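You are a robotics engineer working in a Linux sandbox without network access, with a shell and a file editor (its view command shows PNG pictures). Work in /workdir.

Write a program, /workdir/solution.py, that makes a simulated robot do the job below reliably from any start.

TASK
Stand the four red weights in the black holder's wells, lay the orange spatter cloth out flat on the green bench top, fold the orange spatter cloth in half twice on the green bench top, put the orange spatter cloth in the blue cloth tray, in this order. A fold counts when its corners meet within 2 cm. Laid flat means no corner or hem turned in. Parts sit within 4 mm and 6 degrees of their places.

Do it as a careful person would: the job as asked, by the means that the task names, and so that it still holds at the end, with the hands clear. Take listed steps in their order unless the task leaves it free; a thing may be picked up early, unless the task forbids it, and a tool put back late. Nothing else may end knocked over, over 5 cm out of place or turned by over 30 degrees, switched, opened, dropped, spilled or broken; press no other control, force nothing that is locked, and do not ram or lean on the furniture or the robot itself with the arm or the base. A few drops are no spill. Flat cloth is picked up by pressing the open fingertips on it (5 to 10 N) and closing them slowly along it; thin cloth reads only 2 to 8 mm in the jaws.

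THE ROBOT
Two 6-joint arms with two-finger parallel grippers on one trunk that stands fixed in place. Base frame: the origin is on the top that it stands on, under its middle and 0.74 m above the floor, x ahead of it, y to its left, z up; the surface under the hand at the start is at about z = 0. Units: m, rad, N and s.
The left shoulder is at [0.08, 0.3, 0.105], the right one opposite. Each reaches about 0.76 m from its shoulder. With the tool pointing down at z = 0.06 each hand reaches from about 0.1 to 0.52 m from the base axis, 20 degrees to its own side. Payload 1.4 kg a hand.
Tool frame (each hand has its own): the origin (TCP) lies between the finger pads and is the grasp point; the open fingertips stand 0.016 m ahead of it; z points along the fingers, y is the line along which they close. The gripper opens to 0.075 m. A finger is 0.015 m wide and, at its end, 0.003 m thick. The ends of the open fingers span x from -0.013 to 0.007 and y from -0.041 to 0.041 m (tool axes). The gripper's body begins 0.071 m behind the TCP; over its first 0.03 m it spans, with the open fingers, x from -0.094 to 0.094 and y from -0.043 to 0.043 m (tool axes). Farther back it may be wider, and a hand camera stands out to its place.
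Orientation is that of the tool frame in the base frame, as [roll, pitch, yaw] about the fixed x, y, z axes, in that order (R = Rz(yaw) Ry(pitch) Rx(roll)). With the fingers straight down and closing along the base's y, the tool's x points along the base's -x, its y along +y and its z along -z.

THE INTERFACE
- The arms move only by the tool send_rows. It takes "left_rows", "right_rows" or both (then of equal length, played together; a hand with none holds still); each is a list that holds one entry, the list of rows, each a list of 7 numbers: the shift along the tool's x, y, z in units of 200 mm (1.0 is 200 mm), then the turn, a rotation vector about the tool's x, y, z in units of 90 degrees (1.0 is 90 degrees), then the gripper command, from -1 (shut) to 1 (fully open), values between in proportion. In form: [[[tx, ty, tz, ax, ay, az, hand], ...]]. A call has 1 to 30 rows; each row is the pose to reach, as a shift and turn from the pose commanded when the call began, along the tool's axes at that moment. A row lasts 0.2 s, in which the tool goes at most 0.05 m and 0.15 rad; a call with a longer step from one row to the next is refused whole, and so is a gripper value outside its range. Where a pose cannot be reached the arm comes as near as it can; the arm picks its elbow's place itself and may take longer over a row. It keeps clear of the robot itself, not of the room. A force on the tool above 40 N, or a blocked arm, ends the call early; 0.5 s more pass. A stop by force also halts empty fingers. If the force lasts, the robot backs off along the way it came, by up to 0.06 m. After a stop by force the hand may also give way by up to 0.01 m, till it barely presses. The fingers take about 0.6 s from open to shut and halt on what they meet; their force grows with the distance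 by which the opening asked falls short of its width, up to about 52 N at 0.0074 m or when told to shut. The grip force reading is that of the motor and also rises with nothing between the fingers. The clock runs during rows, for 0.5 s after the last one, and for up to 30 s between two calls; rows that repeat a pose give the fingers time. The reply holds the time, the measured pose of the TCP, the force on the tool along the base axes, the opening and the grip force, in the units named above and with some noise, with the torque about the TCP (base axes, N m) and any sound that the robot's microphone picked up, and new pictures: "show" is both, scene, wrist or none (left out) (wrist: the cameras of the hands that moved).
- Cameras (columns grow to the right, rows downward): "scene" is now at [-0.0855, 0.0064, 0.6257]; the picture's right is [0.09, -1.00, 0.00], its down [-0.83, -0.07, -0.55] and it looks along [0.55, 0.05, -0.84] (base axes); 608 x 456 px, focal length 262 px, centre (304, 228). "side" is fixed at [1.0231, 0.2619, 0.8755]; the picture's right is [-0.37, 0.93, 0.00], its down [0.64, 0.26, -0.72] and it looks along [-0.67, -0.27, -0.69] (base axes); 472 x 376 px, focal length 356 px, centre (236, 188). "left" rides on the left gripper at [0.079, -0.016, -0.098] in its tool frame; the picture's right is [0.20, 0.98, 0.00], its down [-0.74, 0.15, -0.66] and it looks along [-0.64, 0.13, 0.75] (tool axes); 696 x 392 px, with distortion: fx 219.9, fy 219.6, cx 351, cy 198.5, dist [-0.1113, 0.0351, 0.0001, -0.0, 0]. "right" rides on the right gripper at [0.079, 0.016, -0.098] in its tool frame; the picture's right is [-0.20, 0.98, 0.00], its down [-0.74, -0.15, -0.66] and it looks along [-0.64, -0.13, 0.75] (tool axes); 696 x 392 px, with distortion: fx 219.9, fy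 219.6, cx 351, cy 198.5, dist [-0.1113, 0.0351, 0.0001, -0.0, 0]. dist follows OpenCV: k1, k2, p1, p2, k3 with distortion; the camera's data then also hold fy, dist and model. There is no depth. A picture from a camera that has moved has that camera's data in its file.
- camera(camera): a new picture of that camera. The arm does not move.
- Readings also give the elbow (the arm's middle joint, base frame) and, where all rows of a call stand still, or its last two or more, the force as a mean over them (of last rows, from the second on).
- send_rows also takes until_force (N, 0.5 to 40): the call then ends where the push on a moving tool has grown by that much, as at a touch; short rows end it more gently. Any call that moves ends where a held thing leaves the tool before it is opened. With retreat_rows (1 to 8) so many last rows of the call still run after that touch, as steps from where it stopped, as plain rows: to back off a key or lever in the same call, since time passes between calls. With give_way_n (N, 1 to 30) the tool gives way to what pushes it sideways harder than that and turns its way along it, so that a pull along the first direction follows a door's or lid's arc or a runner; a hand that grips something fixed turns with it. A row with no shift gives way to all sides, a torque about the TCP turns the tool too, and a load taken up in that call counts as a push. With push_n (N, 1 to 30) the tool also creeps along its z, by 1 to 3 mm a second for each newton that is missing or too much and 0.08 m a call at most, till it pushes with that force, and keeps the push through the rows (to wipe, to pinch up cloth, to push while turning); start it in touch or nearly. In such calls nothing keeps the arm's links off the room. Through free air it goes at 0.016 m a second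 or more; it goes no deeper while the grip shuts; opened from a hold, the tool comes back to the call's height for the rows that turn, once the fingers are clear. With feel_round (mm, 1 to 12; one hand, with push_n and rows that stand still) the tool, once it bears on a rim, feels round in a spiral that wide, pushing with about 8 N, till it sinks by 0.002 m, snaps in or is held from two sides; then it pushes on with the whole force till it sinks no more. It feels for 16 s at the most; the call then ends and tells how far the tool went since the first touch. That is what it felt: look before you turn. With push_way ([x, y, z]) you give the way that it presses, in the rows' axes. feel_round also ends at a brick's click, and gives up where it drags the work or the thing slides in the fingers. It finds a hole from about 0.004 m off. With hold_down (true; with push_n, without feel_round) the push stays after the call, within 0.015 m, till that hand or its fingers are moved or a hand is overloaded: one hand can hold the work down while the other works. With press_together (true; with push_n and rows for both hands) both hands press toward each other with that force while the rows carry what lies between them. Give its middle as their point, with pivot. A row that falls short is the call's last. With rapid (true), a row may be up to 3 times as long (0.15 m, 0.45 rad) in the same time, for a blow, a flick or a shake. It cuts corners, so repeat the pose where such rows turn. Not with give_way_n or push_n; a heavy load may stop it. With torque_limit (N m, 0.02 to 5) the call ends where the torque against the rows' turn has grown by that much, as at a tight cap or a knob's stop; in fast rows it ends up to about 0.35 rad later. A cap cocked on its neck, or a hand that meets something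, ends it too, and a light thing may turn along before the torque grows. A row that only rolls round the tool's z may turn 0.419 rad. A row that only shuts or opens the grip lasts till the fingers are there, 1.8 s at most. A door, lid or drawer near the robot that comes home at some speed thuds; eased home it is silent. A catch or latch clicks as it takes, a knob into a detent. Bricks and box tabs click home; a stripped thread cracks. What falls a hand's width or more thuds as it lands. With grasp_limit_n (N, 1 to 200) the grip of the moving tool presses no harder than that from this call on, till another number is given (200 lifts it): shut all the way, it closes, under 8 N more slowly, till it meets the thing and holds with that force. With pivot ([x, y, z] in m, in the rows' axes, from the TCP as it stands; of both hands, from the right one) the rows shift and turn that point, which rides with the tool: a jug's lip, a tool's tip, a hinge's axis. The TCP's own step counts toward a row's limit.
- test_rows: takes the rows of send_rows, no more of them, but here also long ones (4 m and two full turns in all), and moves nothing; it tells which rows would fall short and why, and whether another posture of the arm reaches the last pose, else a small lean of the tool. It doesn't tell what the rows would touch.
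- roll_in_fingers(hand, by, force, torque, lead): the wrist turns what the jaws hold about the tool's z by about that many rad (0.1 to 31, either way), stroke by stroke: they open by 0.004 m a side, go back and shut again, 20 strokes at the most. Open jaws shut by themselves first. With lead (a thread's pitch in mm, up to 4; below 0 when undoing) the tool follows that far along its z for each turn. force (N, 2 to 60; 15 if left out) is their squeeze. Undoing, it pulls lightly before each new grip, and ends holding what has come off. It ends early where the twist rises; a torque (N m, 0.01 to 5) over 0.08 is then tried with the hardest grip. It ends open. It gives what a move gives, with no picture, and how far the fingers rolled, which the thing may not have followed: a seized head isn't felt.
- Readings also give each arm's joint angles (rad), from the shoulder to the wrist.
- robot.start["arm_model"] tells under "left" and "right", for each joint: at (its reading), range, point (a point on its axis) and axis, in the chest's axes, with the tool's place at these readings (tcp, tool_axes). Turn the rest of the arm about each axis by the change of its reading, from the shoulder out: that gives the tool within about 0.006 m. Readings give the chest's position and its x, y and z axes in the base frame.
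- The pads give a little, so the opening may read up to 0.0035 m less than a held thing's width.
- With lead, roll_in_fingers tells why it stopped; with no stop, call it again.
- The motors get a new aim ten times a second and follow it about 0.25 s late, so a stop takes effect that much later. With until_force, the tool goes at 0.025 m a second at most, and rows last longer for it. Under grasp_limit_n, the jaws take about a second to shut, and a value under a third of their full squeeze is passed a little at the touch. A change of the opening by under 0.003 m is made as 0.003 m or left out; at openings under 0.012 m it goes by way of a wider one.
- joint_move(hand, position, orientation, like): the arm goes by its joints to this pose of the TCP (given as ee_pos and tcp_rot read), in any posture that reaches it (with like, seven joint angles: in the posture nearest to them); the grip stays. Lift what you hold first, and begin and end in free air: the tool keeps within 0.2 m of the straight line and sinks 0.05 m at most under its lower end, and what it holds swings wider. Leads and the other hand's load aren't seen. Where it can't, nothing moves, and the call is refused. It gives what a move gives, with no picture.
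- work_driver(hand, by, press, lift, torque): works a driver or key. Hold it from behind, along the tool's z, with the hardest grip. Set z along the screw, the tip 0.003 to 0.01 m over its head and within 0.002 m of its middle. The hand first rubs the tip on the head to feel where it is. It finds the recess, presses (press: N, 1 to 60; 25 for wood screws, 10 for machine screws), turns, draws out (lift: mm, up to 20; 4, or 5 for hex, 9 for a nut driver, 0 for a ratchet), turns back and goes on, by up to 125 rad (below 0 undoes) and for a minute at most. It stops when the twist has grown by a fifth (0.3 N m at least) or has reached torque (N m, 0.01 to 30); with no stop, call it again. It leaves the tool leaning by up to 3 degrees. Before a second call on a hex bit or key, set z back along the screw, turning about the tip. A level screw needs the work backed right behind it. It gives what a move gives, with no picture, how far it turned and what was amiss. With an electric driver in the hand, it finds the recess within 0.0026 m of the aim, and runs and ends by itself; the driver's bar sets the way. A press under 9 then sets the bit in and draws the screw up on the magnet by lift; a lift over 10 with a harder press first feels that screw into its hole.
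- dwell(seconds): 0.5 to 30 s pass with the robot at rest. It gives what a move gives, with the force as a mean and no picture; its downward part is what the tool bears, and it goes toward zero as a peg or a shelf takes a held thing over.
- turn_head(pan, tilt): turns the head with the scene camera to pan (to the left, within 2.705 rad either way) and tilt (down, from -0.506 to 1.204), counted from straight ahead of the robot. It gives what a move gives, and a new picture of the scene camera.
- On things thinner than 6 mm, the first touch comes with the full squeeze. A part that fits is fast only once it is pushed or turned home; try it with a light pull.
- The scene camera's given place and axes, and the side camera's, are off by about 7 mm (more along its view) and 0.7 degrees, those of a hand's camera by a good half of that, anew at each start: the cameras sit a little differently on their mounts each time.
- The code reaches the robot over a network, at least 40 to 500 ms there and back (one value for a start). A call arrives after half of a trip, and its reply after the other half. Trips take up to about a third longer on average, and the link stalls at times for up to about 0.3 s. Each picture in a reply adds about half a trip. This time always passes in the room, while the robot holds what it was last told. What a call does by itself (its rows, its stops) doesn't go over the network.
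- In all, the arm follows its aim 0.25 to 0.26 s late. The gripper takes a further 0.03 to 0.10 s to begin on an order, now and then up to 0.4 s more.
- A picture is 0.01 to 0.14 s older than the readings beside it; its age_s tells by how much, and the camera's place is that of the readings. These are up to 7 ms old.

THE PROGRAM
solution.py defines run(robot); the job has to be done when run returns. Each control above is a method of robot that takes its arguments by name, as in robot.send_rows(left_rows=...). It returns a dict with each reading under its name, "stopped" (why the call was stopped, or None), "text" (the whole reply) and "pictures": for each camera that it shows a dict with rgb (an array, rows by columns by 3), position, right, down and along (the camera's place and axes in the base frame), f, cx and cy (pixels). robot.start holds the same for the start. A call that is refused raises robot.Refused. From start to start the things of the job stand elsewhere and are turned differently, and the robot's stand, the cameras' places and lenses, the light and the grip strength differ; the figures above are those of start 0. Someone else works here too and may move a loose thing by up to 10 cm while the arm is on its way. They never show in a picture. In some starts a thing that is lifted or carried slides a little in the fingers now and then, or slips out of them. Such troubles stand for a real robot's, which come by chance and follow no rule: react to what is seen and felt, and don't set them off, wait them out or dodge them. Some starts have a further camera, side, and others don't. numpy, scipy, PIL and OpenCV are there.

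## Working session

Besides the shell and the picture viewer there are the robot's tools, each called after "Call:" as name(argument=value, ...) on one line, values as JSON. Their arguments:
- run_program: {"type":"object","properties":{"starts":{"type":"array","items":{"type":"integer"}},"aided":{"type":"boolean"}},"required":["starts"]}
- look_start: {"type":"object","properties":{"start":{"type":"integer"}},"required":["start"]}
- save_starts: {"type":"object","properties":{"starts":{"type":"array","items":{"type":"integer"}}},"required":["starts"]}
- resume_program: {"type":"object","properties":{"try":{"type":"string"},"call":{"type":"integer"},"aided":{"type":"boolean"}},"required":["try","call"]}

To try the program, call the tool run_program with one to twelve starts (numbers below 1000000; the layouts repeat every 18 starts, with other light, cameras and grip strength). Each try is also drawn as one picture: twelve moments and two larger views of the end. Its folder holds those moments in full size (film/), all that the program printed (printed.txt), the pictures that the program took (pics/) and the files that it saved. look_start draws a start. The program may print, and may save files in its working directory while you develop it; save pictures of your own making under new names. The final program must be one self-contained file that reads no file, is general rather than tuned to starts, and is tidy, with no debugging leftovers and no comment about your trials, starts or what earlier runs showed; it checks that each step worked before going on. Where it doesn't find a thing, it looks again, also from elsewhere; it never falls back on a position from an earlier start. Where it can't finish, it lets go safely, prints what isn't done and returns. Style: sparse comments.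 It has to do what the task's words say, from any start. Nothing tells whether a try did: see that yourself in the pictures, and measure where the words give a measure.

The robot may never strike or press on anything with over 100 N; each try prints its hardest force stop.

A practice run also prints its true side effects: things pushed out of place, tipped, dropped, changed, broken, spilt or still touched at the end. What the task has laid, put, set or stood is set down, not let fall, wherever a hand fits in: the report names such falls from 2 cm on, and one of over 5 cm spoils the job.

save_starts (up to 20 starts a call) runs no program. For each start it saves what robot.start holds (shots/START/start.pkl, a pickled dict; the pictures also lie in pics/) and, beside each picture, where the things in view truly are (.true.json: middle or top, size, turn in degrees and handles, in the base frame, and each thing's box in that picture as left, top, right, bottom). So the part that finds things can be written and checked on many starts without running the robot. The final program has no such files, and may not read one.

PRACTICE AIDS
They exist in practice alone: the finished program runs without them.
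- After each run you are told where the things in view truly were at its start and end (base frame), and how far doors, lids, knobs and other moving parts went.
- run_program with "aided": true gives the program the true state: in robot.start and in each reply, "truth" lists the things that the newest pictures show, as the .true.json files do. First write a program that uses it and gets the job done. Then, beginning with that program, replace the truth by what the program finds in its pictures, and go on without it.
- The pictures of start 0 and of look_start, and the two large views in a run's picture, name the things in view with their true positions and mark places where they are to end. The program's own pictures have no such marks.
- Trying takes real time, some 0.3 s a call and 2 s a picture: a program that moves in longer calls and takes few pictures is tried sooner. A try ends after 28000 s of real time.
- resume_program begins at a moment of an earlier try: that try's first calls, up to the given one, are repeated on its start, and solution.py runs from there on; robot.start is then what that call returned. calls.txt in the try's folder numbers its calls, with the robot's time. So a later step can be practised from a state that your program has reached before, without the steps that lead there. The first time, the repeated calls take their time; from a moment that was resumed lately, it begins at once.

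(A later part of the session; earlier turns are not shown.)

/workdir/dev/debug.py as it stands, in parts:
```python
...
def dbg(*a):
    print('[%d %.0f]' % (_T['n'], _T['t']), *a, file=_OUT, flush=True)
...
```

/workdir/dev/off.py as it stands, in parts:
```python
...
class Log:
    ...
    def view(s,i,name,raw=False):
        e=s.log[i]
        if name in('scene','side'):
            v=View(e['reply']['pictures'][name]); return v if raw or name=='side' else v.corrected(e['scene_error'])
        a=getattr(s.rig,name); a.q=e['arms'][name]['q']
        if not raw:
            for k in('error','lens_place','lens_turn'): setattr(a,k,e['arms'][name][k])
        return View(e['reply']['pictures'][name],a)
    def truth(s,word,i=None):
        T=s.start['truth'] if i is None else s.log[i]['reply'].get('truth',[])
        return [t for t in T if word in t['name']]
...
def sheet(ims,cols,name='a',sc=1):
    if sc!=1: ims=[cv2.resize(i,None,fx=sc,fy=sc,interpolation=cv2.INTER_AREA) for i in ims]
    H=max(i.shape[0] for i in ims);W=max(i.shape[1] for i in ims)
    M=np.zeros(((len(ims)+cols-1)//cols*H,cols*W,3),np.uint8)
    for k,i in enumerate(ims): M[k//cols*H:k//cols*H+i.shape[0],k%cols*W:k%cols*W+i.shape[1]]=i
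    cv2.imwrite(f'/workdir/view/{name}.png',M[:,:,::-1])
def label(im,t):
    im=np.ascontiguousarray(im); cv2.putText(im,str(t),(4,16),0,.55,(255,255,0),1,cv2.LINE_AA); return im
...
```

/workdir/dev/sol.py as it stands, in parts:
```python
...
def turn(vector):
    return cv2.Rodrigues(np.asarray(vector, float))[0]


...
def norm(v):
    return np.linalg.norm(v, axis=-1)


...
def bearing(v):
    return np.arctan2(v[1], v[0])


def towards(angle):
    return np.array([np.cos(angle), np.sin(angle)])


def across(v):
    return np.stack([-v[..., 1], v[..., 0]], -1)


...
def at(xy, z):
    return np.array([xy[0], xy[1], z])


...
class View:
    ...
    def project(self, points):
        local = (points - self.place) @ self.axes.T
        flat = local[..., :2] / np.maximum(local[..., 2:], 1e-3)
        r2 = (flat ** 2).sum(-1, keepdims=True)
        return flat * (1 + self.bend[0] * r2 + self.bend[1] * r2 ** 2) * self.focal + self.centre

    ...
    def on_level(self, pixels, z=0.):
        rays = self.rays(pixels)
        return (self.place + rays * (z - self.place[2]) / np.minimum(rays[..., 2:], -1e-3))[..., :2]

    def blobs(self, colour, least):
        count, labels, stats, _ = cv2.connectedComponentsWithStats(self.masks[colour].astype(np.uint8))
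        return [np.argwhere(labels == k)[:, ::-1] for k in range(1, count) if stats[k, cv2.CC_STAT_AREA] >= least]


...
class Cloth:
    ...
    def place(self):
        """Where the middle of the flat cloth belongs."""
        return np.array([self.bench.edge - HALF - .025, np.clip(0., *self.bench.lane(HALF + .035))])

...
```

```bash
cd /workdir/dev; cat > t_post.py <<'E'
from off import *
RING = towards(np.arange(0, 6.28, .3)).T
DISC, KNOB = ((-.0065, .0205), (.0065, .0205), (.012, .009)), ((.022, .0105), (.04, .0105))
def posture_of(view, xy):
    """Middle of a weight's disc and its axis, by the silhouette that fits best."""
    blob = min(view.blobs('red', 120), key=lambda blob: norm(view.on_level(blob.mean(0), .015) - xy))
    origin = np.round(blob.mean(0)).astype(int) - 80
    red, bare = (cv2.getRectSubPix(view.masks[c].astype(np.uint8), (161, 161), (origin + 80.).tolist()) > 0 for c in ('red', 'bench'))

    def draw(centre, axes, rings):
        points = np.vstack([centre + h * axes[2] + r * RING @ axes[:2] for h, r in rings])
        hull = cv2.convexHull(np.round(16 * (view.project(points) - origin)).astype(np.int32))
        return cv2.fillConvexPoly(np.zeros(red.shape, np.uint8), hull, 1, shift=4) > 0

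    options = []
    for tilt, heading in [(0., 0.), *itertools.product((.35, .8, 1.4, 1.88, 2.35), np.arange(0, 6.28, .16))]:
        axes, centre = turn(tilt * at(across(towards(heading)), 0)).T, at(view.on_level(blob.mean(0), .02), .02)
        for _ in range(3):
            knob = draw(centre, axes, KNOB)
            disc = draw(centre, axes, DISC) & ~(knob & (axes[2] @ (view.place - centre) > 0))
            score = (disc & red).sum() / (disc | red).sum() - .3 * bare[knob].mean()
            z = np.clip(view.place[2] + (centre[2] - view.place[2]) * np.sqrt(disc.sum() / len(blob)), .005, .045)
            centre = at(view.on_level(view.project(centre) + blob.mean(0) - origin - np.argwhere(disc).mean(0)[::-1], z), z)
        options.append((score, centre, axes[2]))
    return max(options, key=lambda option: option[0])
if __name__=='__main__':
  import time,re
  ims=[]
  for d in ('037_start119','037_start125','037_start110'):
    L=Log('../runs/'+d); ix={e['n']:i for i,e in enumerate(L.log)}; seen=[]
    for l in open('../runs/'+d+'/dbg.txt'):
        if '> fetch' in l:
            n=int(l.split()[0][1:])+1; xy=np.array(re.findall(r'-?\d\.\d*',l.split('fetch')[1])[:2],float)
            if any(norm(xy-s)<.003 for s in seen) or 'right' not in L.log[ix[n]]['reply'].get('pictures',{}): continue
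            seen.append(xy); v=L.view(ix[n],'right'); t=time.time(); s,c,a=posture_of(v,xy)
            T=min(L.truth('weight',ix[n]),key=lambda t:norm(t['centre'][:2]-xy))
            print(d[-3:],n,'score %.2f tilt %.0f'%(s,np.degrees(np.arccos(a[2]))),'true',T['tilt'],'head %.0f'%np.degrees(bearing(a)),'centre err',np.round(1000*(c+.017*a-T['centre'])),'z %.3f'%c[2],'%.2fs'%(time.time()-t))
            im=draw(v,[np.array([c+h*a for h in np.linspace(0,.04,9)])]); u=np.array(im.shape[1::-1])-1-v.project(c).astype(int)
            ims.append(label(cv2.resize(cv2.getRectSubPix(im,(130,130),u.astype(float).tolist()),None,fx=1.5,fy=1.5),'%s %d'%(d[-3:],n)))
  sheet(ims,9)
E
python3 t_post.py; grep -h -A2 "> seat" ../runs/037_start1{10,11,13,14,18,20,21,22,23,24}/dbg.txt | grep fit | awk '{print $NF}' | sort | uniq -c | head -12 | tr '\n' ' '; grep -h -A1 "> fetch" ../runs/037_start1{10,11,13,14,18,20,21,22,23,24}/dbg.txt | grep fit | awk '{print $NF}' | sort | uniq -c | tr '\n' ' '
```

```text
119 12 score 0.73 tilt 0 true 0 head 0 centre err [ 2. -7. -1.] z 0.005 0.17s
119 20 score 0.88 tilt 80 true 81 head 165 centre err [ 3. -2. -6.] z 0.019 0.17s
119 40 score 0.93 tilt 80 true 90 head -76 centre err [ 5. -7. -8.] z 0.009 0.17s
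119 61 score 0.88 tilt 0 true 0 head 0 centre err [ 3. -5. -1.] z 0.005 0.17s
119 71 score 0.80 tilt 108 true 108 head -122 centre err [  5.  -8. -11.] z 0.011 0.17s
119 79 score 0.81 tilt 135 true 108 head -122 centre err [  9.  -8. -24.] z 0.005 0.16s
119 88 score 0.65 tilt 108 true 82 head 46 centre err [ 23.  20. -12.] z 0.021 0.16s
119 96 score 0.82 tilt 135 true 108 head -112 centre err [  9.  -8. -24.] z 0.005 0.16s
119 114 score 0.83 tilt 135 true 108 head -112 centre err [  8.  -7. -24.] z 0.005 0.17s
119 122 score 0.81 tilt 135 true 108 head -122 centre err [  8.  -8. -24.] z 0.005 0.17s
119 140 score 0.88 tilt 80 true 90 head -131 centre err [  4.  -9. -12.] z 0.005 0.16s
119 160 score 0.86 tilt 135 true 108 head -67 centre err [ 10.  -3. -24.] z 0.005 0.17s
125 12 score 0.73 tilt 0 true 0 head 0 centre err [ 5. -5. -1.] z 0.005 0.16s
125 22 score 0.91 tilt 0 true 0 head 0 centre err [ 7. -6. -1.] z 0.005 0.17s
125 31 score 0.90 tilt 0 true 0 head 0 centre err [ 2. -6. -1.] z 0.005 0.17s
125 45 score 0.89 tilt 80 true 136 head -177 centre err [-3. -4.  1.] z 0.025 0.17s
125 57 score 0.91 tilt 135 true 132 head -177 centre err [-3. -5.  2.] z 0.040 0.17s
125 67 score 0.75 tilt 108 true 104 head 128 centre err [-0. -4. -3.] z 0.033 0.17s
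125 78 score 0.71 tilt 108 true 90 head 101 centre err [ 13.   0. -20.] z 0.005 0.17s
125 101 score 0.86 tilt 80 true 108 head 64 centre err [ 1.  5. -1.] z 0.013 0.17s
125 125 score 0.90 tilt 80 true 108 head 128 centre err [ 4.  1. -5.] z 0.009 0.17s
125 135 score 0.71 tilt 108 true 80 head -85 centre err [  3. -34. -12.] z 0.021 0.17s
125 143 score 0.67 tilt 135 true 108 head 64 centre err [  9.  -7. -24.] z 0.005 0.17s
125 153 score 0.76 tilt 108 true 80 head -85 centre err [  3. -34.  -6.] z 0.027 0.17s
125 162 score 0.88 tilt 80 true 108 head 128 centre err [ 3.  1. -4.] z 0.010 0.17s
125 180 score 0.58 tilt 135 true 108 head 73 centre err [ 11.  -9. -24.] z 0.005 0.16s
125 208 score 0.85 tilt 108 true 90 head 101 centre err [ 12.  -0. -20.] z 0.005 0.17s
110 12 score 0.45 tilt 80 true 0 head 9 centre err [ 15.  -6. -15.] z 0.005 0.17s
110 23 score 0.88 tilt 0 true 0 head 0 centre err [ 3. -6. -1.] z 0.005 0.17s
110 34 score 0.84 tilt 0 true 0 head 0 centre err [ 7. -8. -1.] z 0.005 0.17s
110 44 score 0.69 tilt 80 true 0 head 9 centre err [ 19.  -8. -15.] z 0.005 0.17s
      6 [18]      19 [19]       8 [20]       7 [21]       1 [29]       1 [33]       4 [36]       3 [37]       2 [41]       3 [42]       1 [43]       1 [44]       1 [14]       1 [15]       4 [16]       6 [17]       9 [18]       8 [19]       4 [20]       9 [21] 
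```

View /workdir/view/a.png

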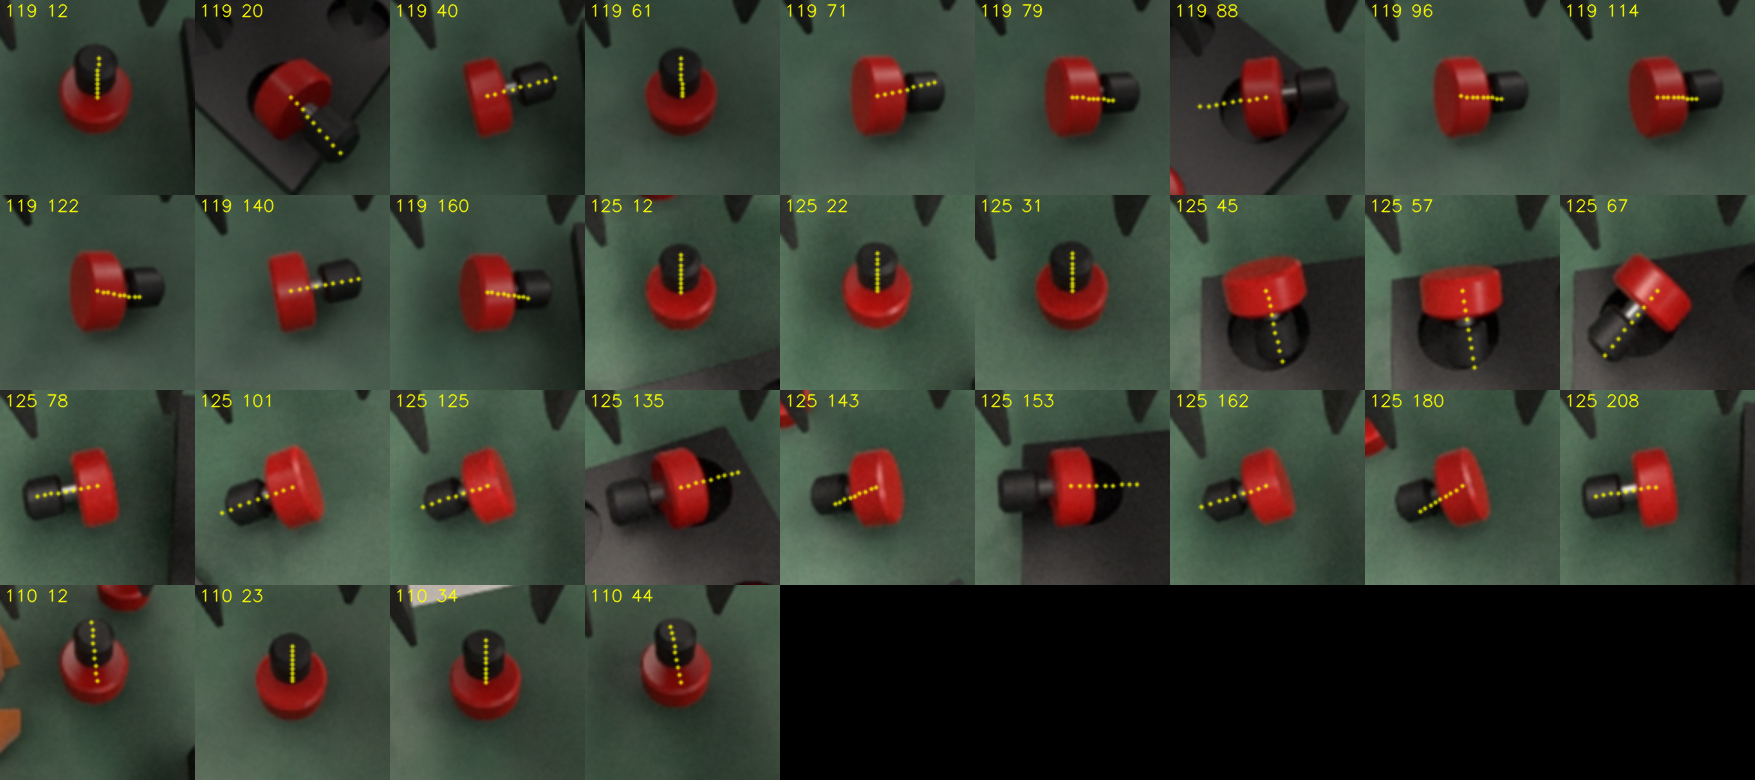

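```bash
cd /workdir; wc -l src/*.py; cat src/1_core.py
```

```text
  356 src/1_core.py
  228 src/2_vision.py
   75 src/2_vision_cloth.py
  160 src/3_setup.py
  240 src/4_weights.py
  171 src/5_hands.py
  414 src/6_cloth.py
   22 src/7_main.py
 1666 total
"""Stands the weights in the holder, then spreads the cloth, folds it twice and lays it in the tray."""
import itertools
from collections import namedtuple
from contextlib import suppress

import cv2
import numpy as np
from scipy.ndimage import map_coordinates
from scipy.optimize import least_squares
from scipy.spatial.transform import Rotation

UP = np.array([0., 0., 1.])
TIP = .016
OPEN = .075


class Unfinished(Exception):
    pass


class Stopped(Exception):
    pass


# ---------------------------------------------------------------- geometry

def turn(vector):
    return cv2.Rodrigues(np.asarray(vector, float))[0]


def turn_of(R):
    return Rotation.from_matrix(R).as_rotvec()


def norm(v):
    return np.linalg.norm(v, axis=-1)


def unit(v):
    return v / np.maximum(norm(v), 1e-12)[..., None]


def bearing(v):
    return np.arctan2(v[1], v[0])


def towards(angle):
    return np.array([np.cos(angle), np.sin(angle)])


def across(v):
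    return np.stack([-v[..., 1], v[..., 0]], -1)


def wrap(angle):
    return (angle + np.pi) % (2 * np.pi) - np.pi


def nearest_side(yaw, angle):
    """Of the four bearings of a square's sides, the one nearest to an angle."""
    return angle + wrap(4 * (yaw - angle)) / 4


def at(xy, z):
    return np.array([xy[0], xy[1], z])


def tool(heading, lean=0., roll=0.):
    """Fingers down, leaning towards the heading and closing across it, then rolled about themselves."""
    return turn(UP * heading) @ turn([0, -lean, 0]) @ np.diag([-1., 1., -1.]) @ turn(-UP * roll)


def square(centre, yaw, size):
    """Corners of a rectangle, anticlockwise from the near right one."""
    return centre[:2] + np.array([[-1, -1], [1, -1], [1, 1], [-1, 1]]) * np.divide(size, 2) @ turn(UP * yaw)[:2, :2].T


def outside(pose, size, points):
    """How far points lie outside a square."""
    return np.abs((points - pose[:2]) @ turn(UP * pose[2])[:2, :2]).max(-1) - size / 2


def gap_to_path(points, a, b):
    share = np.clip((points - a) @ (b - a) / max((b - a) @ (b - a), 1e-9), 0, 1)
    return norm(points - a - share[:, None] * (b - a)).min(initial=1.)


# ---------------------------------------------------------------- arms

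Step = namedtuple('Step', 'p R jaw press rows pace', defaults=(None, None, None, None, 1, .04))


class Arm:
    """Kinematics of one arm, with the calibrated difference between its readings and the truth."""
    JOINTS = [0, 1, 3, 4, 5, 6]
    STIFFNESS = np.array([80., 80., 80., 20., 10., 10.])
    SAG = np.array([0., -.002, .002, -.002, 0., 0.])
    LAG, LAG_PER_REACH = np.array([.005, .004, .015, .017, .009, .01]), np.array([0., .04, 0., 0., 0., 0.])

    def __init__(self, name, start):
        model, chest = start['arm_model'][name], np.array(start['chest position'])
        self.name, self.side = name, 1 if name == 'left' else -1
        self.home = np.array(model['at'])[self.JOINTS]
        self.low, self.high = np.array(model['range'])[self.JOINTS].T
        self.low[2] = .42
        self.points = np.array(model['point'])[self.JOINTS] + chest
        self.axes = unit(np.array(model['axis'])[self.JOINTS])
        self.tcp = np.array(model['tcp']) + chest
        self.tcp_axes = Rotation.from_matrix(np.array(model['tool_axes']).T).as_matrix()
        self.base = self.points[0, :2]
        self.home_jacobian = self.chain(self.posture(at(self.base + [.34, 0], .1)))[2][:3]
        self.error = np.zeros(9)
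        self.way = np.zeros(6)
        self.jaw, self.press = OPEN, 0.
        self.obstacles = []
        self.read(start)
        self.rebase()
        camera = start['pictures'][name]
        p, R = self.reading
        self.lens_turn = Rotation.from_matrix(np.array([camera[k] for k in ('right', 'down', 'along')]) @ R).as_matrix()
        self.lens_place = R.T @ (camera['position'] - p)

    def posture(self, p):
        return np.array([bearing(p[:2] - self.base) * self.axes[0, 2], .4, 1.45, 1.2, 1.57, 0.])

    def links(self, q):
        R, t, points, axes = np.eye(3), np.zeros(3), [], []
        for axis, point, angle in zip(self.axes, self.points, q - self.home):
            points.append(R @ point + t)
            axes.append(R @ axis)
            Q = turn(axis * angle)
            t, R = t + R @ (point - Q @ point), R @ Q
        return np.array(points), np.array(axes), R @ self.tcp + t, R @ self.tcp_axes

    def chain(self, q):
        points, axes, p, R = self.links(q)
        return p, R, np.vstack([np.cross(axes, p - points).T, axes.T])

    def true(self, q, error=None):
        error = self.error if error is None else error
        p, R, J = self.chain(q + error[:6])
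        return p + error[6:9] - self.home_jacobian @ error[:6], R, J

    def solve(self, p, R, q=None, margin=.07, model=None):
        """Joint readings that put the tool at a pose, or as near as they can, and the miss."""
        q = self.posture(p) if q is None else q
        low, high = self.low + margin, self.high - margin
        for _ in range(25):
            now, axes, J = (model or self.true)(q)
            miss = np.r_[p - now, .1 * turn_of(R @ axes.T)]
            if norm(miss) < 5e-5:
                break
            J[3:] *= .1
            for _ in range(3):
                change = J.T @ np.linalg.solve(J @ J.T + 2e-5 * np.eye(6), miss)
                blocked = ((q <= low) & (change < 0)) | ((q >= high) & (change > 0))
                if not blocked.any():
                    break
                J[:, blocked] = 0
            q = np.clip(q + change / max(1., 2 * np.abs(change).max()), low, high)
            if norm(change) < 1e-4:
                break
        return q, norm(miss)

    def has_room(self, p, R):
        """Whether the wrist and the camera keep off the head's pole, the arm's base and the things on the bench."""
        lens, wrist = p + R @ self.lens_place, p - .1 * R[:, 2]
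        if min(norm(lens[:2]), norm((p - .185 * R[:, 2])[:2])) < .085:
            return False
        if any(lens[2] < height + .03 and outside(pose, size, lens[:2]) < .02 for pose, size, height in self.obstacles):
            return False
        return p[2] > .2 or norm(lens[:2] - self.base) > .1 and norm(wrist[:2] - self.base) > .115

    def reaches(self, p, R):
        return self.has_room(p, R) and self.solve(p, R)[1] < 5e-4

    def heading(self, p):
        return bearing(p[:2] - self.base)

    def read(self, reply):
        self.reading = (np.array(reply[self.name + '_ee_pos']),
                        Rotation.from_euler('xyz', reply[self.name + '_tcp_rot']).as_matrix())
        angles = np.array(reply[self.name + '_joint angles'])[self.JOINTS]
        self.q = self.solve(*self.reading, angles, -.1, self.chain)[0]
        self.width = reply[self.name + '_width']
        self.force = np.array(reply.get(self.name + '_mean force', reply[self.name + '_contact_force']))

    def rebase(self):
        """After a stop the commanded pose is only roughly known, until the arm is anchored again."""
        self.aim, self.goal_q, self.press, self.adrift = self.reading, self.q, 0., True

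    @property
    def pose(self):
        return self.true(self.q)[:2]

    @property
    def goal(self):
        return self.true(self.goal_q)[:2]

    def command(self, p, R, press):
        """The pose to ask for, so that the soft joints come to rest at p, R and press down."""
        q = self.solve(p, R, self.goal_q, .03)[0]
        self.way = np.clip(self.way + (q - self.goal_q) / .003, -1, 1)
        self.goal_q, self.press = q, press
        bend = -press * self.chain(q)[2][2] / self.STIFFNESS
        lag = self.LAG + self.LAG_PER_REACH * norm(p[:2] - self.base)
        return self.chain(np.clip(q + self.SAG + lag * self.way + bend, self.low, self.high))[:2]


class Rig:
    """Both arms and the cameras; moves are given in true base coordinates."""

    def __init__(self, robot):
        self.robot = robot
        self.left, self.right = self.arms = [Arm(name, robot.start) for name in ('left', 'right')]
        self.scene_error = np.zeros(6)
        self.views = {}

    def call(self, name, **arguments):
        try:
            reply = getattr(self.robot, name)(**arguments)
        except self.robot.Refused as refusal:
            raise Stopped(str(refusal))
        for arm in self.arms:
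            if arm.name + '_ee_pos' in reply:
                arm.read(reply)
        self.views = {arm: View(reply['pictures'][arm.name], arm) for arm in self.arms
                      if arm.name in reply.get('pictures', {})}
        return reply

    def look(self, arm=None):
        picture = self.call('camera', camera=arm.name if arm else 'scene')['pictures']
        return self.views[arm] if arm else View(picture['scene']).corrected(self.scene_error)

    def anchor(self, arm, p, R):
        """A move by the joints, after which the commanded pose is known again."""
        q = arm.solve(p, R)[0]
        aim = arm.chain(q)[:2]
        self.call('joint_move', hand=arm.name, position=aim[0].tolist(),
                  orientation=Rotation.from_matrix(aim[1]).as_euler('xyz').tolist(),
                  like=np.insert(q, 2, 0.).tolist())
        arm.aim, arm.goal_q, arm.press, arm.adrift = aim, q, 0., False

    def move(self, plans, look=False, rest=1, rapid=False):
        """Plays one list of steps for each arm, together."""
        tracks = {arm: [] for arm in plans}
        for steps in zip(*plans.values()):
            legs, count = [], 1
            for arm, step in zip(plans, steps):
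                p, R = arm.goal
                shift = np.zeros(3) if step.p is None else step.p - p
                twist = np.zeros(3) if step.R is None else turn_of(step.R @ R.T)
                legs.append((arm, step, p, R, shift, twist, arm.jaw, arm.press))
                count = max(count, step.rows, int(np.ceil(max(norm(shift) / step.pace, norm(twist) / (.36 if rapid else .12)))))
            for arm, step, p, R, shift, twist, jaw, press in legs:
                arm.jaw = jaw if step.jaw is None else step.jaw
                end = press if step.press is None else step.press
                for share in np.arange(1, count + 1) / count:
                    pose = arm.command(p + share * shift, turn(share * twist) @ R, press + share * (end - press))
                    tracks[arm].append((*pose, jaw + share * (arm.jaw - jaw) if step.rows > 1 else arm.jaw))
        self.play(tracks, look, rest, rapid)

    def go(self, arm, *steps, **options):
        self.move({arm: steps}, **options)
        return self.views.get(arm)

    def play(self, tracks, look, rest, rapid):
        rows, last = [], [arm.aim for arm in tracks]
        for row in zip(*tracks.values()):
            twists = [turn_of(new[1] @ old[1].T) for old, new in zip(last, row)]
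            parts = int(max(max(norm(new[0] - old[0]) / .049, norm(twist) / .148)
                            for old, new, twist in zip(last, row, twists)) / (3 if rapid else 1)) + 1
            rows += [[(old[0] + share * (new[0] - old[0]), turn(share * twist) @ old[1], new[2])
                      for old, new, twist in zip(last, row, twists)] for share in np.arange(1, parts + 1) / parts]
            last = row
        rows += rows[-1:] * rest
        while rows:
            count = 1
            while count < min(30, len(rows)) and all(
                    norm(turn_of(arm.aim[1].T @ row[1])) < 2.9 for arm, row in zip(tracks, rows[count])):
                count += 1
            batch, rows, arguments = rows[:count], rows[count:], {'rapid': True} if rapid else {}
            for i, arm in enumerate(tracks):
                p, R = arm.aim
                arguments[arm.name + '_rows'] = [[
                    [*(R.T @ (row[i][0] - p) / .2).tolist(), *(turn_of(R.T @ row[i][1]) / (np.pi / 2)).tolist(),
                     float(np.clip(2 * row[i][2] / OPEN - 1, -1, 1))] for row in batch]]
            self.send(tracks, show='wrist' if look and not rows else 'none', **arguments)
            for i, arm in enumerate(tracks):
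                arm.aim = batch[-1][i][:2]

    def send(self, arms, **arguments):
        try:
            reply = self.call('send_rows', **arguments)
            reason = reply['stopped'] or next((key for key in reply if 'out of reach' in key), None)
            if reason:
                raise Stopped(reason)
        except Stopped:
            for arm in arms:
                arm.rebase()
            raise

    def grip(self, arms, jaws, force):
        """Works the fingers alone; a new force makes shut fingers squeeze afresh."""
        rows = [[[0.] * 6 + [2 * jaw / OPEN - 1] for jaw in jaws]]
        for arm in arms:
            arm.jaw = jaws[-1]
        self.send(arms, show='none', grasp_limit_n=force, **{arm.name + '_rows': rows for arm in arms})

    def other(self, arm):
        return self.right if arm is self.left else self.left

    def route(self, arm, p, R, height=.13):
        """Steps that rise, swing round the arm's base at a safe height and come down to a pose."""
        now, axes = arm.goal
        steps = []
        for share in (0, .25, .5, .75, 1):
            heading = arm.heading(now) + share * wrap(arm.heading(p) - arm.heading(now))
            reach = norm(now[:2] - arm.base) * (1 - share) + norm(p[:2] - arm.base) * share
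            point = at(arm.base + reach * towards(heading), max(height, now[2] + share * (p[2] - now[2])))
            ends = [turn(UP * (heading - arm.heading(x))) @ Q for x, Q in ((now, axes), (p, R))]
            rolls = [arm.solve(x, Q)[0][5] for x, Q in ((now, axes), (p, R))]
            spin = -arm.axes[5] @ arm.tcp_axes[:, 2] * (rolls[0] - rolls[1])
            twist = turn_of(ends[1] @ turn(-UP * spin) @ ends[0].T)
            Q = turn(share * twist) @ ends[0] @ turn(UP * spin * share)
            for lean in np.arange(0, .8, .1):
                leant = turn(lean * at(-across(towards(heading)), 0)) @ Q
                if arm.reaches(point, leant):
                    Q = leant
                    break
            steps.append(Step(point, Q, press=0.))
        return steps + [Step(p, R)]

    def park(self, *arms, heading=1.45):
        """Takes the hands out to the sides, clear of the bench and of the scene camera's view."""
        poses = {arm: (at(arm.base + .28 * towards(heading * arm.side), .14), tool(heading * arm.side, .2)) for arm in arms}
        for group in [arms] + [[arm] for arm in arms] * 2:
            group = [arm for arm in group if norm(arm.goal[0] - poses[arm][0]) > .01]
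            try:
                self.move({arm: self.route(arm, *poses[arm]) for arm in group}, rest=0)
            except Stopped:
                self.rise(*group, let_go=False)
        for arm in arms * 2:
            if arm.adrift:
                with suppress(Stopped):
                    self.anchor(arm, *poses[arm])
        if any(arm.adrift for arm in arms):
            raise Stopped('an arm cannot get clear')

    def rise(self, *arms, let_go=True):
        """Gets up off the bench after a mishap, slantwise if straight up is barred."""
        for x, y in (0, 0), (.05, 0), (0, .05), (-.05, 0):
            with suppress(Stopped):
                return self.move({arm: [Step(jaw=max(arm.jaw, .045) if let_go else None, press=0., rows=4),
                                        Step(at(arm.goal[0] + [x, y * arm.side, 0], max(arm.goal[0][2], .1)), pace=.025)]
                                  for arm in arms})
```

```bash
cd /workdir; cat src/2_vision.py src/3_setup.py
```

```text
# ---------------------------------------------------------------- pictures

class View:
    """A picture with its colour classes and its camera's corrected pose."""

    def __init__(self, picture, arm=None):
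        self.rgb = picture['rgb']
        self.focal = np.array([picture['f'], picture.get('fy', picture['f'])])
        self.centre = np.array([picture['cx'], picture['cy']]) - .5
        self.bend = picture.get('dist', (0., 0.))[:2]
        if arm:
            self.q = arm.q
            self.mount(arm)
        else:
            self.place = np.array(picture['position'])
            self.axes = Rotation.from_matrix([picture[k] for k in ('right', 'down', 'along')]).as_matrix()
        self.classify()

    def classify(self):
        """Colours are balanced on the bench's green; at a glancing angle the cloth looks pale."""
        r, g, b = cv2.GaussianBlur(self.rgb.astype(np.float32), (0, 0), .7).transpose(2, 0, 1)
        warm, cold, level = (r - g) / (r + g + 10), (b - g) / (b + g + 10), 90.
        bench = (warm < -.07) & (cold < .03) & (g > 30)
        if bench.sum() > 3000:
            warm, cold, level = warm - np.median(warm[bench]) - .13, cold - np.median(cold[bench]) - .095, np.median(g[bench])
        green, red = (warm < -.08) & (cold < .08), (warm > .35) & (cold > -.17)
        pale = (warm > .08) & (cold < -.4 * warm) & (r > 1.3 * level) & (cv2.dilate(red.astype(np.uint8), np.ones((9, 9))) == 0)
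        grey, dim = (np.abs(warm) < .1) & (np.abs(cold) < .17), green & (g < .5 * level)
        self.masks = {'green': green, 'bench': green & ~dim, 'blue': (warm < -.1) & (cold > .12), 'red': red, 'grey': grey,
                      'orange': (warm > .14) & (cold < -.17) | pale, 'black': grey & (r + g + b < 390) | dim,
                      'ground': (warm < -.04) | (warm < .06) & (g > level)}
        self.contrast = {'blue': g - b, 'red': g - r, 'orange': g - r, 'grey': g - r, 'black': 1.7 * g - r}

    def mount(self, arm, error=None):
        self.hand = p, R = arm.true(self.q, error)[:2]
        self.place, self.axes = p + R @ arm.lens_place, arm.lens_turn @ R.T

    def corrected(self, error):
        view = object.__new__(View)
        view.__dict__.update(self.__dict__)
        view.place, view.axes = self.place + error[3:] @ self.axes, turn(error[:3]) @ self.axes
        return view

    def project(self, points):
        local = (points - self.place) @ self.axes.T
        flat = local[..., :2] / np.maximum(local[..., 2:], 1e-3)
        r2 = (flat ** 2).sum(-1, keepdims=True)
        return flat * (1 + self.bend[0] * r2 + self.bend[1] * r2 ** 2) * self.focal + self.centre

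    def rays(self, pixels):
        flat = seen = (pixels - self.centre) / self.focal
        for _ in range(10):
            r2 = (flat ** 2).sum(-1, keepdims=True)
            flat = seen / (1 + self.bend[0] * r2 + self.bend[1] * r2 ** 2)
        return np.concatenate([flat, np.ones_like(flat[..., :1])], -1) @ self.axes

    def on_level(self, pixels, z=0.):
        rays = self.rays(pixels)
        return (self.place + rays * (z - self.place[2]) / np.minimum(rays[..., 2:], -1e-3))[..., :2]

    def blobs(self, colour, least):
        count, labels, stats, _ = cv2.connectedComponentsWithStats(self.masks[colour].astype(np.uint8))
        return [np.argwhere(labels == k)[:, ::-1] for k in range(1, count) if stats[k, cv2.CC_STAT_AREA] >= least]


class Chart:
    """A picture seen from above, on one level."""

    def __init__(self, view, z=0., cell=.005, low=(-.1, -.85), high=(.8, .85)):
        self.view, self.low, self.cell = view, np.array(low), cell
        x, y = (np.arange(a, b, cell) for a, b in zip(low, high))
        points = np.stack(np.broadcast_arrays(x[None], y[:, None], z), -1)
        self.pixels = np.clip(view.project(points), -9999, 9999).astype(np.float32)

    def __getitem__(self, colour):
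        return cv2.remap(self.view.masks[colour].astype(np.float32), self.pixels, None, cv2.INTER_LINEAR)

    def points(self, cells):
        return self.low + self.cell * np.asarray(cells)

    def cells(self, points):
        return (points - self.low) / self.cell

    def room(self, free, points):
        """How far the points lie inside a mask."""
        mask = np.pad(free[1:-1, 1:-1].astype(np.uint8), 1)
        return self.cell * sample(cv2.distanceTransform(mask, cv2.DIST_L2, 5), self.cells(points))


def sample(image, pixels):
    return map_coordinates(image.astype(np.float32), [pixels[..., 1], pixels[..., 0]], order=1)


Box = namedtuple('Box', 'colour top foot height')
HOLDER = Box('black', np.array([.1435, .1435]), np.array([.1435, .1435]), .017)
TRAY = Box('blue', np.array([.281, .281]), np.array([.274, .274]), .026)
PLATE = Box('grey', np.array([.07, .198]), np.array([.07, .198]), .002)
WELL_PITCH, WELL_FLOOR = .073, .005
DISC_RADIUS, DISC_HEIGHT, KNOB_HEIGHT, KNOB_WIDTH = .02, .012, .043, .021
CLOTH_SIDE = .41
RED_BLEED = .8  # pixels by which red spreads beyond its edges


def wells_of(holder):
    return square(holder, holder[2], WELL_PITCH)


def box_outline(box, pose, eye, level=0.):
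    """Colour, points and anticlockwise tangents of a box's outline as seen from the eye."""
    points, tangents = [], []
    for k in range(4):
        out = towards(pose[2] + k * np.pi / 2)
        beyond = (eye[:2] - pose[:2]) @ out - box.top[k % 2] / 2
        shows_foot = beyond * box.height / (eye[2] - box.height) > (box.top - box.foot)[k % 2] / 2
        size, z = (box.foot, 0.) if shows_foot else (box.top, box.height)
        along = np.linspace(-.42, .42, 20)[:, None] * size[1 - k % 2] * across(out)
        points.append(np.c_[pose[:2] + out * size[k % 2] / 2 + along, np.full(20, z + level)])
        tangents.append(np.tile(at(across(out), 0), (20, 1)))
    return box.colour, np.vstack(points), np.vstack(tangents)


def disc_outline(foot, eye, sunk=False):
    low, high = np.linspace(-1.3, 1.3, 15), np.linspace(1.75, 2.2, 3)
    rim = towards(bearing(eye - foot) + np.r_[low, high, -high]).T
    points = np.c_[DISC_RADIUS * rim, np.r_[np.full(15, sunk * DISC_HEIGHT), np.full(6, DISC_HEIGHT)]]
    return 'red', foot + points, np.c_[across(rim), np.zeros(len(rim))]


def cloth_outline(corners, bows=np.zeros(4), shares=np.linspace(.04, .96, 30)):
    hems = np.roll(corners, -1, 0) - corners
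    bulges = np.sin(np.pi * shares)[:, None] * (bows[:, None] * across(unit(hems)))[:, None]
    points = (corners[:, None] + shares[:, None] * hems[:, None] - bulges).reshape(-1, 2)
    tangents = np.repeat(unit(hems), len(shares), 0)
    return 'orange', np.c_[points, np.full(len(points), .002)], np.c_[tangents, np.zeros(len(points))]


def outline_pixels(view, outline):
    pixels = view.project(outline[1])
    return pixels, across(unit(view.project(outline[1] + 1e-4 * outline[2]) - pixels))


def borders(view, colour):
    return view.masks[colour], ~view.masks['red'] if colour == 'red' else view.masks['ground' if colour == 'orange' else 'bench']


def best_shift(view, outline, reach):
    pixels, normals = outline_pixels(view, outline)
    steps = np.arange(-reach, reach + 1, 2)
    shifts = np.array(list(itertools.product(steps, steps)))
    inside, outside = borders(view, outline[0])
    score = sum((sample(inside, pixels + shifts[:, None] - d * normals)
                 * sample(outside, pixels + shifts[:, None] + d * normals)).sum(1) for d in (4, 8))
    return shifts[np.argmax(score - .05 * norm(shifts))]


def find_edges(view, outline, reach, shift=0):
    pixels, normals = outline_pixels(view, outline)
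    pixels = pixels + shift
    steps = np.arange(-reach - 3, reach + 3.01, .5)
    lines = pixels[:, None] + steps[None, :, None] * normals[:, None]
    inside, outside = (sample(mask, lines) > .7 for mask in borders(view, outline[0]))
    profile = sample(view.contrast[outline[0]], lines)
    slope = profile[:, 2:] - profile[:, :-2]
    valid = slope[:, 5:-5] * inside[:, :-12] * outside[:, 12:]
    near = valid.argmax(1)[:, None] + 5 + np.arange(-4, 5)
    weight = np.maximum(np.take_along_axis(slope, near, 1), 0) ** 2 + 1e-9
    offset = (weight * steps[1:-1][near]).sum(1) / weight.sum(1) - RED_BLEED * (outline[0] == 'red')
    limits = np.array(view.rgb.shape[1::-1]) - 1
    seen = ((lines[:, [0, -1]] > 0) & (lines[:, [0, -1]] < limits)).all((1, 2))
    return pixels + offset[:, None] * normals, normals, seen & (valid.max(1) > 2)


def fit_outlines(sights, guess, spread, reaches, search=0):
    """Fits the numbers that sights(x) turns into (view, outline) pairs; also counts each outline's matches."""
    x = guess = np.array(guess, float)
    for reach in reaches:
        found = [find_edges(view, outline, reach, best_shift(view, outline, search) if search else 0)
                 for view, outline in sights(x)]
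        search, soft = 0, max(.4, reach / 3)

        def misses(x):
            return [((view.project(outline[1]) - pixels) * normals).sum(1)[good]
                    for (view, outline), (pixels, normals, good) in zip(sights(x), found)]

        def cost(z):
            miss = np.concatenate(misses(guess + z * spread))
            return np.r_[np.sign(miss) * soft * np.sqrt(np.log1p((miss / (soft * stretch)) ** 2)) * stretch, .6 * z]

        for stretch in (10, 1) if reach > 6 else (1,):
            x = guess + spread * least_squares(cost, (x - guess) / spread, max_nfev=8).x
    return x, [int((np.abs(miss) < max(1.2, .4 * reaches[-1])).sum()) for miss in misses(x)]


def find_box(view, box):
    """Rough pose of a square thing on the bench, or None."""
    chart = Chart(view, box.height / 2)
    inside, green = chart[box.colour], chart['green']
    half, best = box.top[0] / 2, (0, None)
    steps = np.arange(-int(1.6 * half / chart.cell), int(1.6 * half / chart.cell) + 1) * chart.cell
    for yaw in np.arange(-np.pi / 4, np.pi / 4, .07):
        x, y = np.meshgrid(steps, steps)
        out = np.maximum(np.abs(x * np.cos(yaw) + y * np.sin(yaw)), np.abs(y * np.cos(yaw) - x * np.sin(yaw))) - half
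        core, ring = (out < 0) * 1., ((out > .002) & (out < .022)) * 1.
        filled = cv2.filter2D(inside, -1, core / core.sum()) - 2 * cv2.filter2D(green, -1, core / core.sum())
        score = np.maximum(filled, 0) * cv2.filter2D(green, -1, ring / ring.sum())
        if score.max() > best[0]:
            best = score.max(), np.r_[chart.points(np.unravel_index(score.argmax(), score.shape)[::-1]), yaw]
    return best[1] if best[0] > .15 else None


def find_fingertip(view, expected):
    """The pixel of a fingertip in front of a plain coloured ground, or None."""
    x, y = np.round(expected).astype(int) - 26
    patch = cv2.GaussianBlur(view.rgb[y:y + 56, x:x + 52].astype(np.float32), (0, 0), .8)
    chroma = patch - patch.mean(2, keepdims=True)
    contrast = chroma @ unit(np.median(chroma[:30].reshape(-1, 3), 0))
    ground, finger = np.percentile(contrast, 60), np.percentile(contrast[-10:], 8)
    if ground - finger < 7:
        return None
    mask = cv2.resize(contrast, None, fx=4, fy=4, interpolation=cv2.INTER_CUBIC) < (ground + finger) / 2
    _, labels, stats, _ = cv2.connectedComponentsWithStats(mask.astype(np.uint8))
    rows, columns = np.nonzero(labels == 1 + stats[1:, cv2.CC_STAT_AREA].argmax())
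    top = rows.min()
    if top < 12 or top > 175 or not (14 < (rows == top + 16).sum() < 56 and (rows == top + 48).sum() < 95):
        return None
    return np.array([x + (columns[rows < top + 6].mean() - 1.5) / 4, y + (top - 1.5) / 4])


# ---------------------------------------------------------------- calibration and survey

FINGERTIPS = np.array([[.0065, -.0395, TIP], [.0065, .0395, TIP]])


class Bench:
    """Where the holder and the tray stand, and the calibration that rests on them."""

    def __init__(self, rig):
        self.rig = rig
        self.view = self.holder = self.tray = self.edge = self.holder_arm = self.tray_arm = None

    def calibrate(self):
        rig = self.rig
        for arm in rig.arms:
            p = arm.pose[0]
            rig.anchor(arm, at(p, .14), tool(arm.heading(p), .2))
        for heading, tilt in ((1.45, 1.), (1.1, .9), (1.7, 1.1)):
            rig.park(*rig.arms, heading=heading)
            view = View(rig.call('turn_head', pan=0., tilt=tilt)['pictures']['scene'])
            if self.calibrate_scene(view) and self.calibrate_lenses() and self.calibrate_arms():
                return
        raise Unfinished('the holder and the tray could not be measured')

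    def calibrate_scene(self, view):
        rough = find_box(view, HOLDER), find_box(view, TRAY)
        if rough[0] is None or rough[1] is None:
            return False

        def sights(x):
            seen = view.corrected(x[:6])
            boxes = [(HOLDER, x[6:9]), (TRAY, x[9:])] + [(PLATE, at(arm.base - .001, 0)) for arm in self.rig.arms]
            return [(seen, box_outline(box, pose, view.place)) for box, pose in boxes]

        spread = np.r_[[.012] * 3, .007, .007, .012, [.03, .03, .1] * 2]
        x, counts = fit_outlines(sights, np.r_[np.zeros(6), rough[0], rough[1]], spread, (8, 4, 2))
        self.rig.scene_error, self.holder, self.tray = x[:6], x[6:9], x[9:]
        self.view = view.corrected(x[:6])
        self.holder_arm, self.tray_arm = sorted(self.rig.arms, key=lambda arm: norm(arm.base - self.holder[:2]))
        self.edge = self.far_edge(self.view)
        return min(counts[:2]) >= 25

    @staticmethod
    def far_edge(view):
        chart = Chart(view, 0., .002, (.3, -.25), (.85, .25))
        green = cv2.morphologyEx((chart['green'] > .5).astype(np.uint8), cv2.MORPH_OPEN, np.ones((7, 7)))
        return chart.low[0] + chart.cell * np.percentile((green * np.arange(green.shape[1])).max(1), 60)

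    def plain_views(self, arm):
        """Poses in which both fingertips stand out against the bench or the tray, the best first."""
        chart = Chart(self.view)
        headings, reaches = (x.ravel() for x in np.meshgrid(np.arange(-1.3, .55, .1) * -arm.side, np.arange(.2, .37, .02)))
        out = towards(headings).T
        spots = arm.base + reaches[:, None] * out
        room = np.min([sum(chart.room(chart[colour] > .5, spots + .03 * out + side * across(out))
                           for colour in ('green', 'blue')) for side in (-.06, .06)], 0)
        return [(at(spots[k], .075), tool(headings[k])) for k in np.argsort(-room)]

    def calibrate_lenses(self):
        rig = self.rig
        waiting = {arm: self.plain_views(arm) for arm in rig.arms}
        for k in (0, 4, 12):
            rig.move({arm: rig.route(arm, *poses[k]) for arm, poses in waiting.items()}, look=True)
            waiting = {arm: poses for arm, poses in waiting.items() if not self.calibrate_lens(arm, rig.views[arm])}
            if not waiting:
                return True
        return False

    @staticmethod
    def calibrate_lens(arm, view):
        tips = view.hand[0] + FINGERTIPS @ view.hand[1].T
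        pixels = [find_fingertip(view, expected) for expected in view.project(tips)]
        if pixels[0] is None or pixels[1] is None:
            return False
        fit = least_squares(lambda x: np.r_[(view.project(tips - x) - pixels).ravel(), 80 * x], np.zeros(3))
        if np.abs(fit.fun).max() > 2.5:
            return False
        arm.lens_place = arm.lens_place + view.hand[1].T @ fit.x
        return True

    def calibrate_arms(self):
        rig = self.rig
        targets = {self.tray_arm: (TRAY, self.tray), self.holder_arm: (HOLDER, self.holder)}
        views = {arm: [] for arm in rig.arms}
        for back, aside, z, lean, swivel in ((.04, -.03, .12, .1, .7), (.03, 0, .1, 0., 0.), (.01, 0, .1, .45, 0.),
                                             (.04, .08, .12, .1, -.8)):
            plans = {}
            for arm, (_, pose) in targets.items():
                out = unit(pose[:2] - arm.base)
                reach = np.clip(norm(pose[:2] - arm.base) - back, .19, .33)
                p = at(arm.base + reach * out - arm.side * aside * across(out), z)
                R = tool(arm.heading(p), lean, -arm.side * swivel)
                plans[arm] = [Step(p, R)] if views[arm] else rig.route(arm, p, R)
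            rig.move(plans, look=True, rest=2)
            for arm in rig.arms:
                views[arm].append(rig.views[arm])
        return all([self.calibrate_joints(arm, views[arm], *targets[arm]) for arm in rig.arms])

    @staticmethod
    def calibrate_joints(arm, views, box, pose):
        eyes = []
        for view in views:
            view.mount(arm)
            eyes.append(view.place)

        def sights(x):
            for view, eye in zip(views, eyes):
                view.mount(arm, x[:9])
                yield view, box_outline(box, x[9:], eye)

        spread = np.r_[.012, .01, .01, .06, .04, .04, [.004] * 3, .0012, .0012, .004]
        x, counts = fit_outlines(sights, np.r_[np.zeros(9), pose], spread, (14, 8, 4, 2), search=40)
        if sorted(counts)[1] < 18:
            return False
        arm.error = x[:9]
        return True

    def survey(self):
        """A scene picture, in which the holder and the tray are found anew if they have moved."""
        view = self.view = self.rig.look()
        self.holder, self.tray = (self.follow(view, box, pose) for box, pose in self.boxes)
        return view

    @staticmethod
    def follow(view, box, pose):
        def fit(guess):
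            return fit_outlines(lambda x: [(view, box_outline(box, x, view.place))], guess, np.array([.01, .01, .05]), (4, 2))

        x, count = fit(pose)
        if count[0] >= 40:
            return x if norm(x[:2] - pose[:2]) > .003 else pose
        rough = find_box(view, box)
        if rough is not None:
            x, again = fit(rough)
            if again[0] > max(25, count[0] + 10):
                return x
        return pose

    @property
    def wells(self):
        return wells_of(self.holder)

    @property
    def boxes(self):
        return (HOLDER, self.holder), (TRAY, self.tray)

    @property
    def obstacles(self):
        return [(self.holder, HOLDER.top[0], .052), (self.tray, TRAY.top[0], TRAY.height)]

    def room(self, points):
        return min(outside(pose, size, points).min() for pose, size, _ in self.obstacles)

    def lane(self, margin):
        """The range of y between the holder and the tray, less a margin on each side as far as there is room."""
        spans = sorted(square(pose, pose[2], size)[:, 1].tolist() for pose, size, _ in self.obstacles)
        low, high = max(spans[0]), min(spans[1])
        return min(low + margin, (low + high) / 2), max(high - margin, (low + high) / 2)
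```

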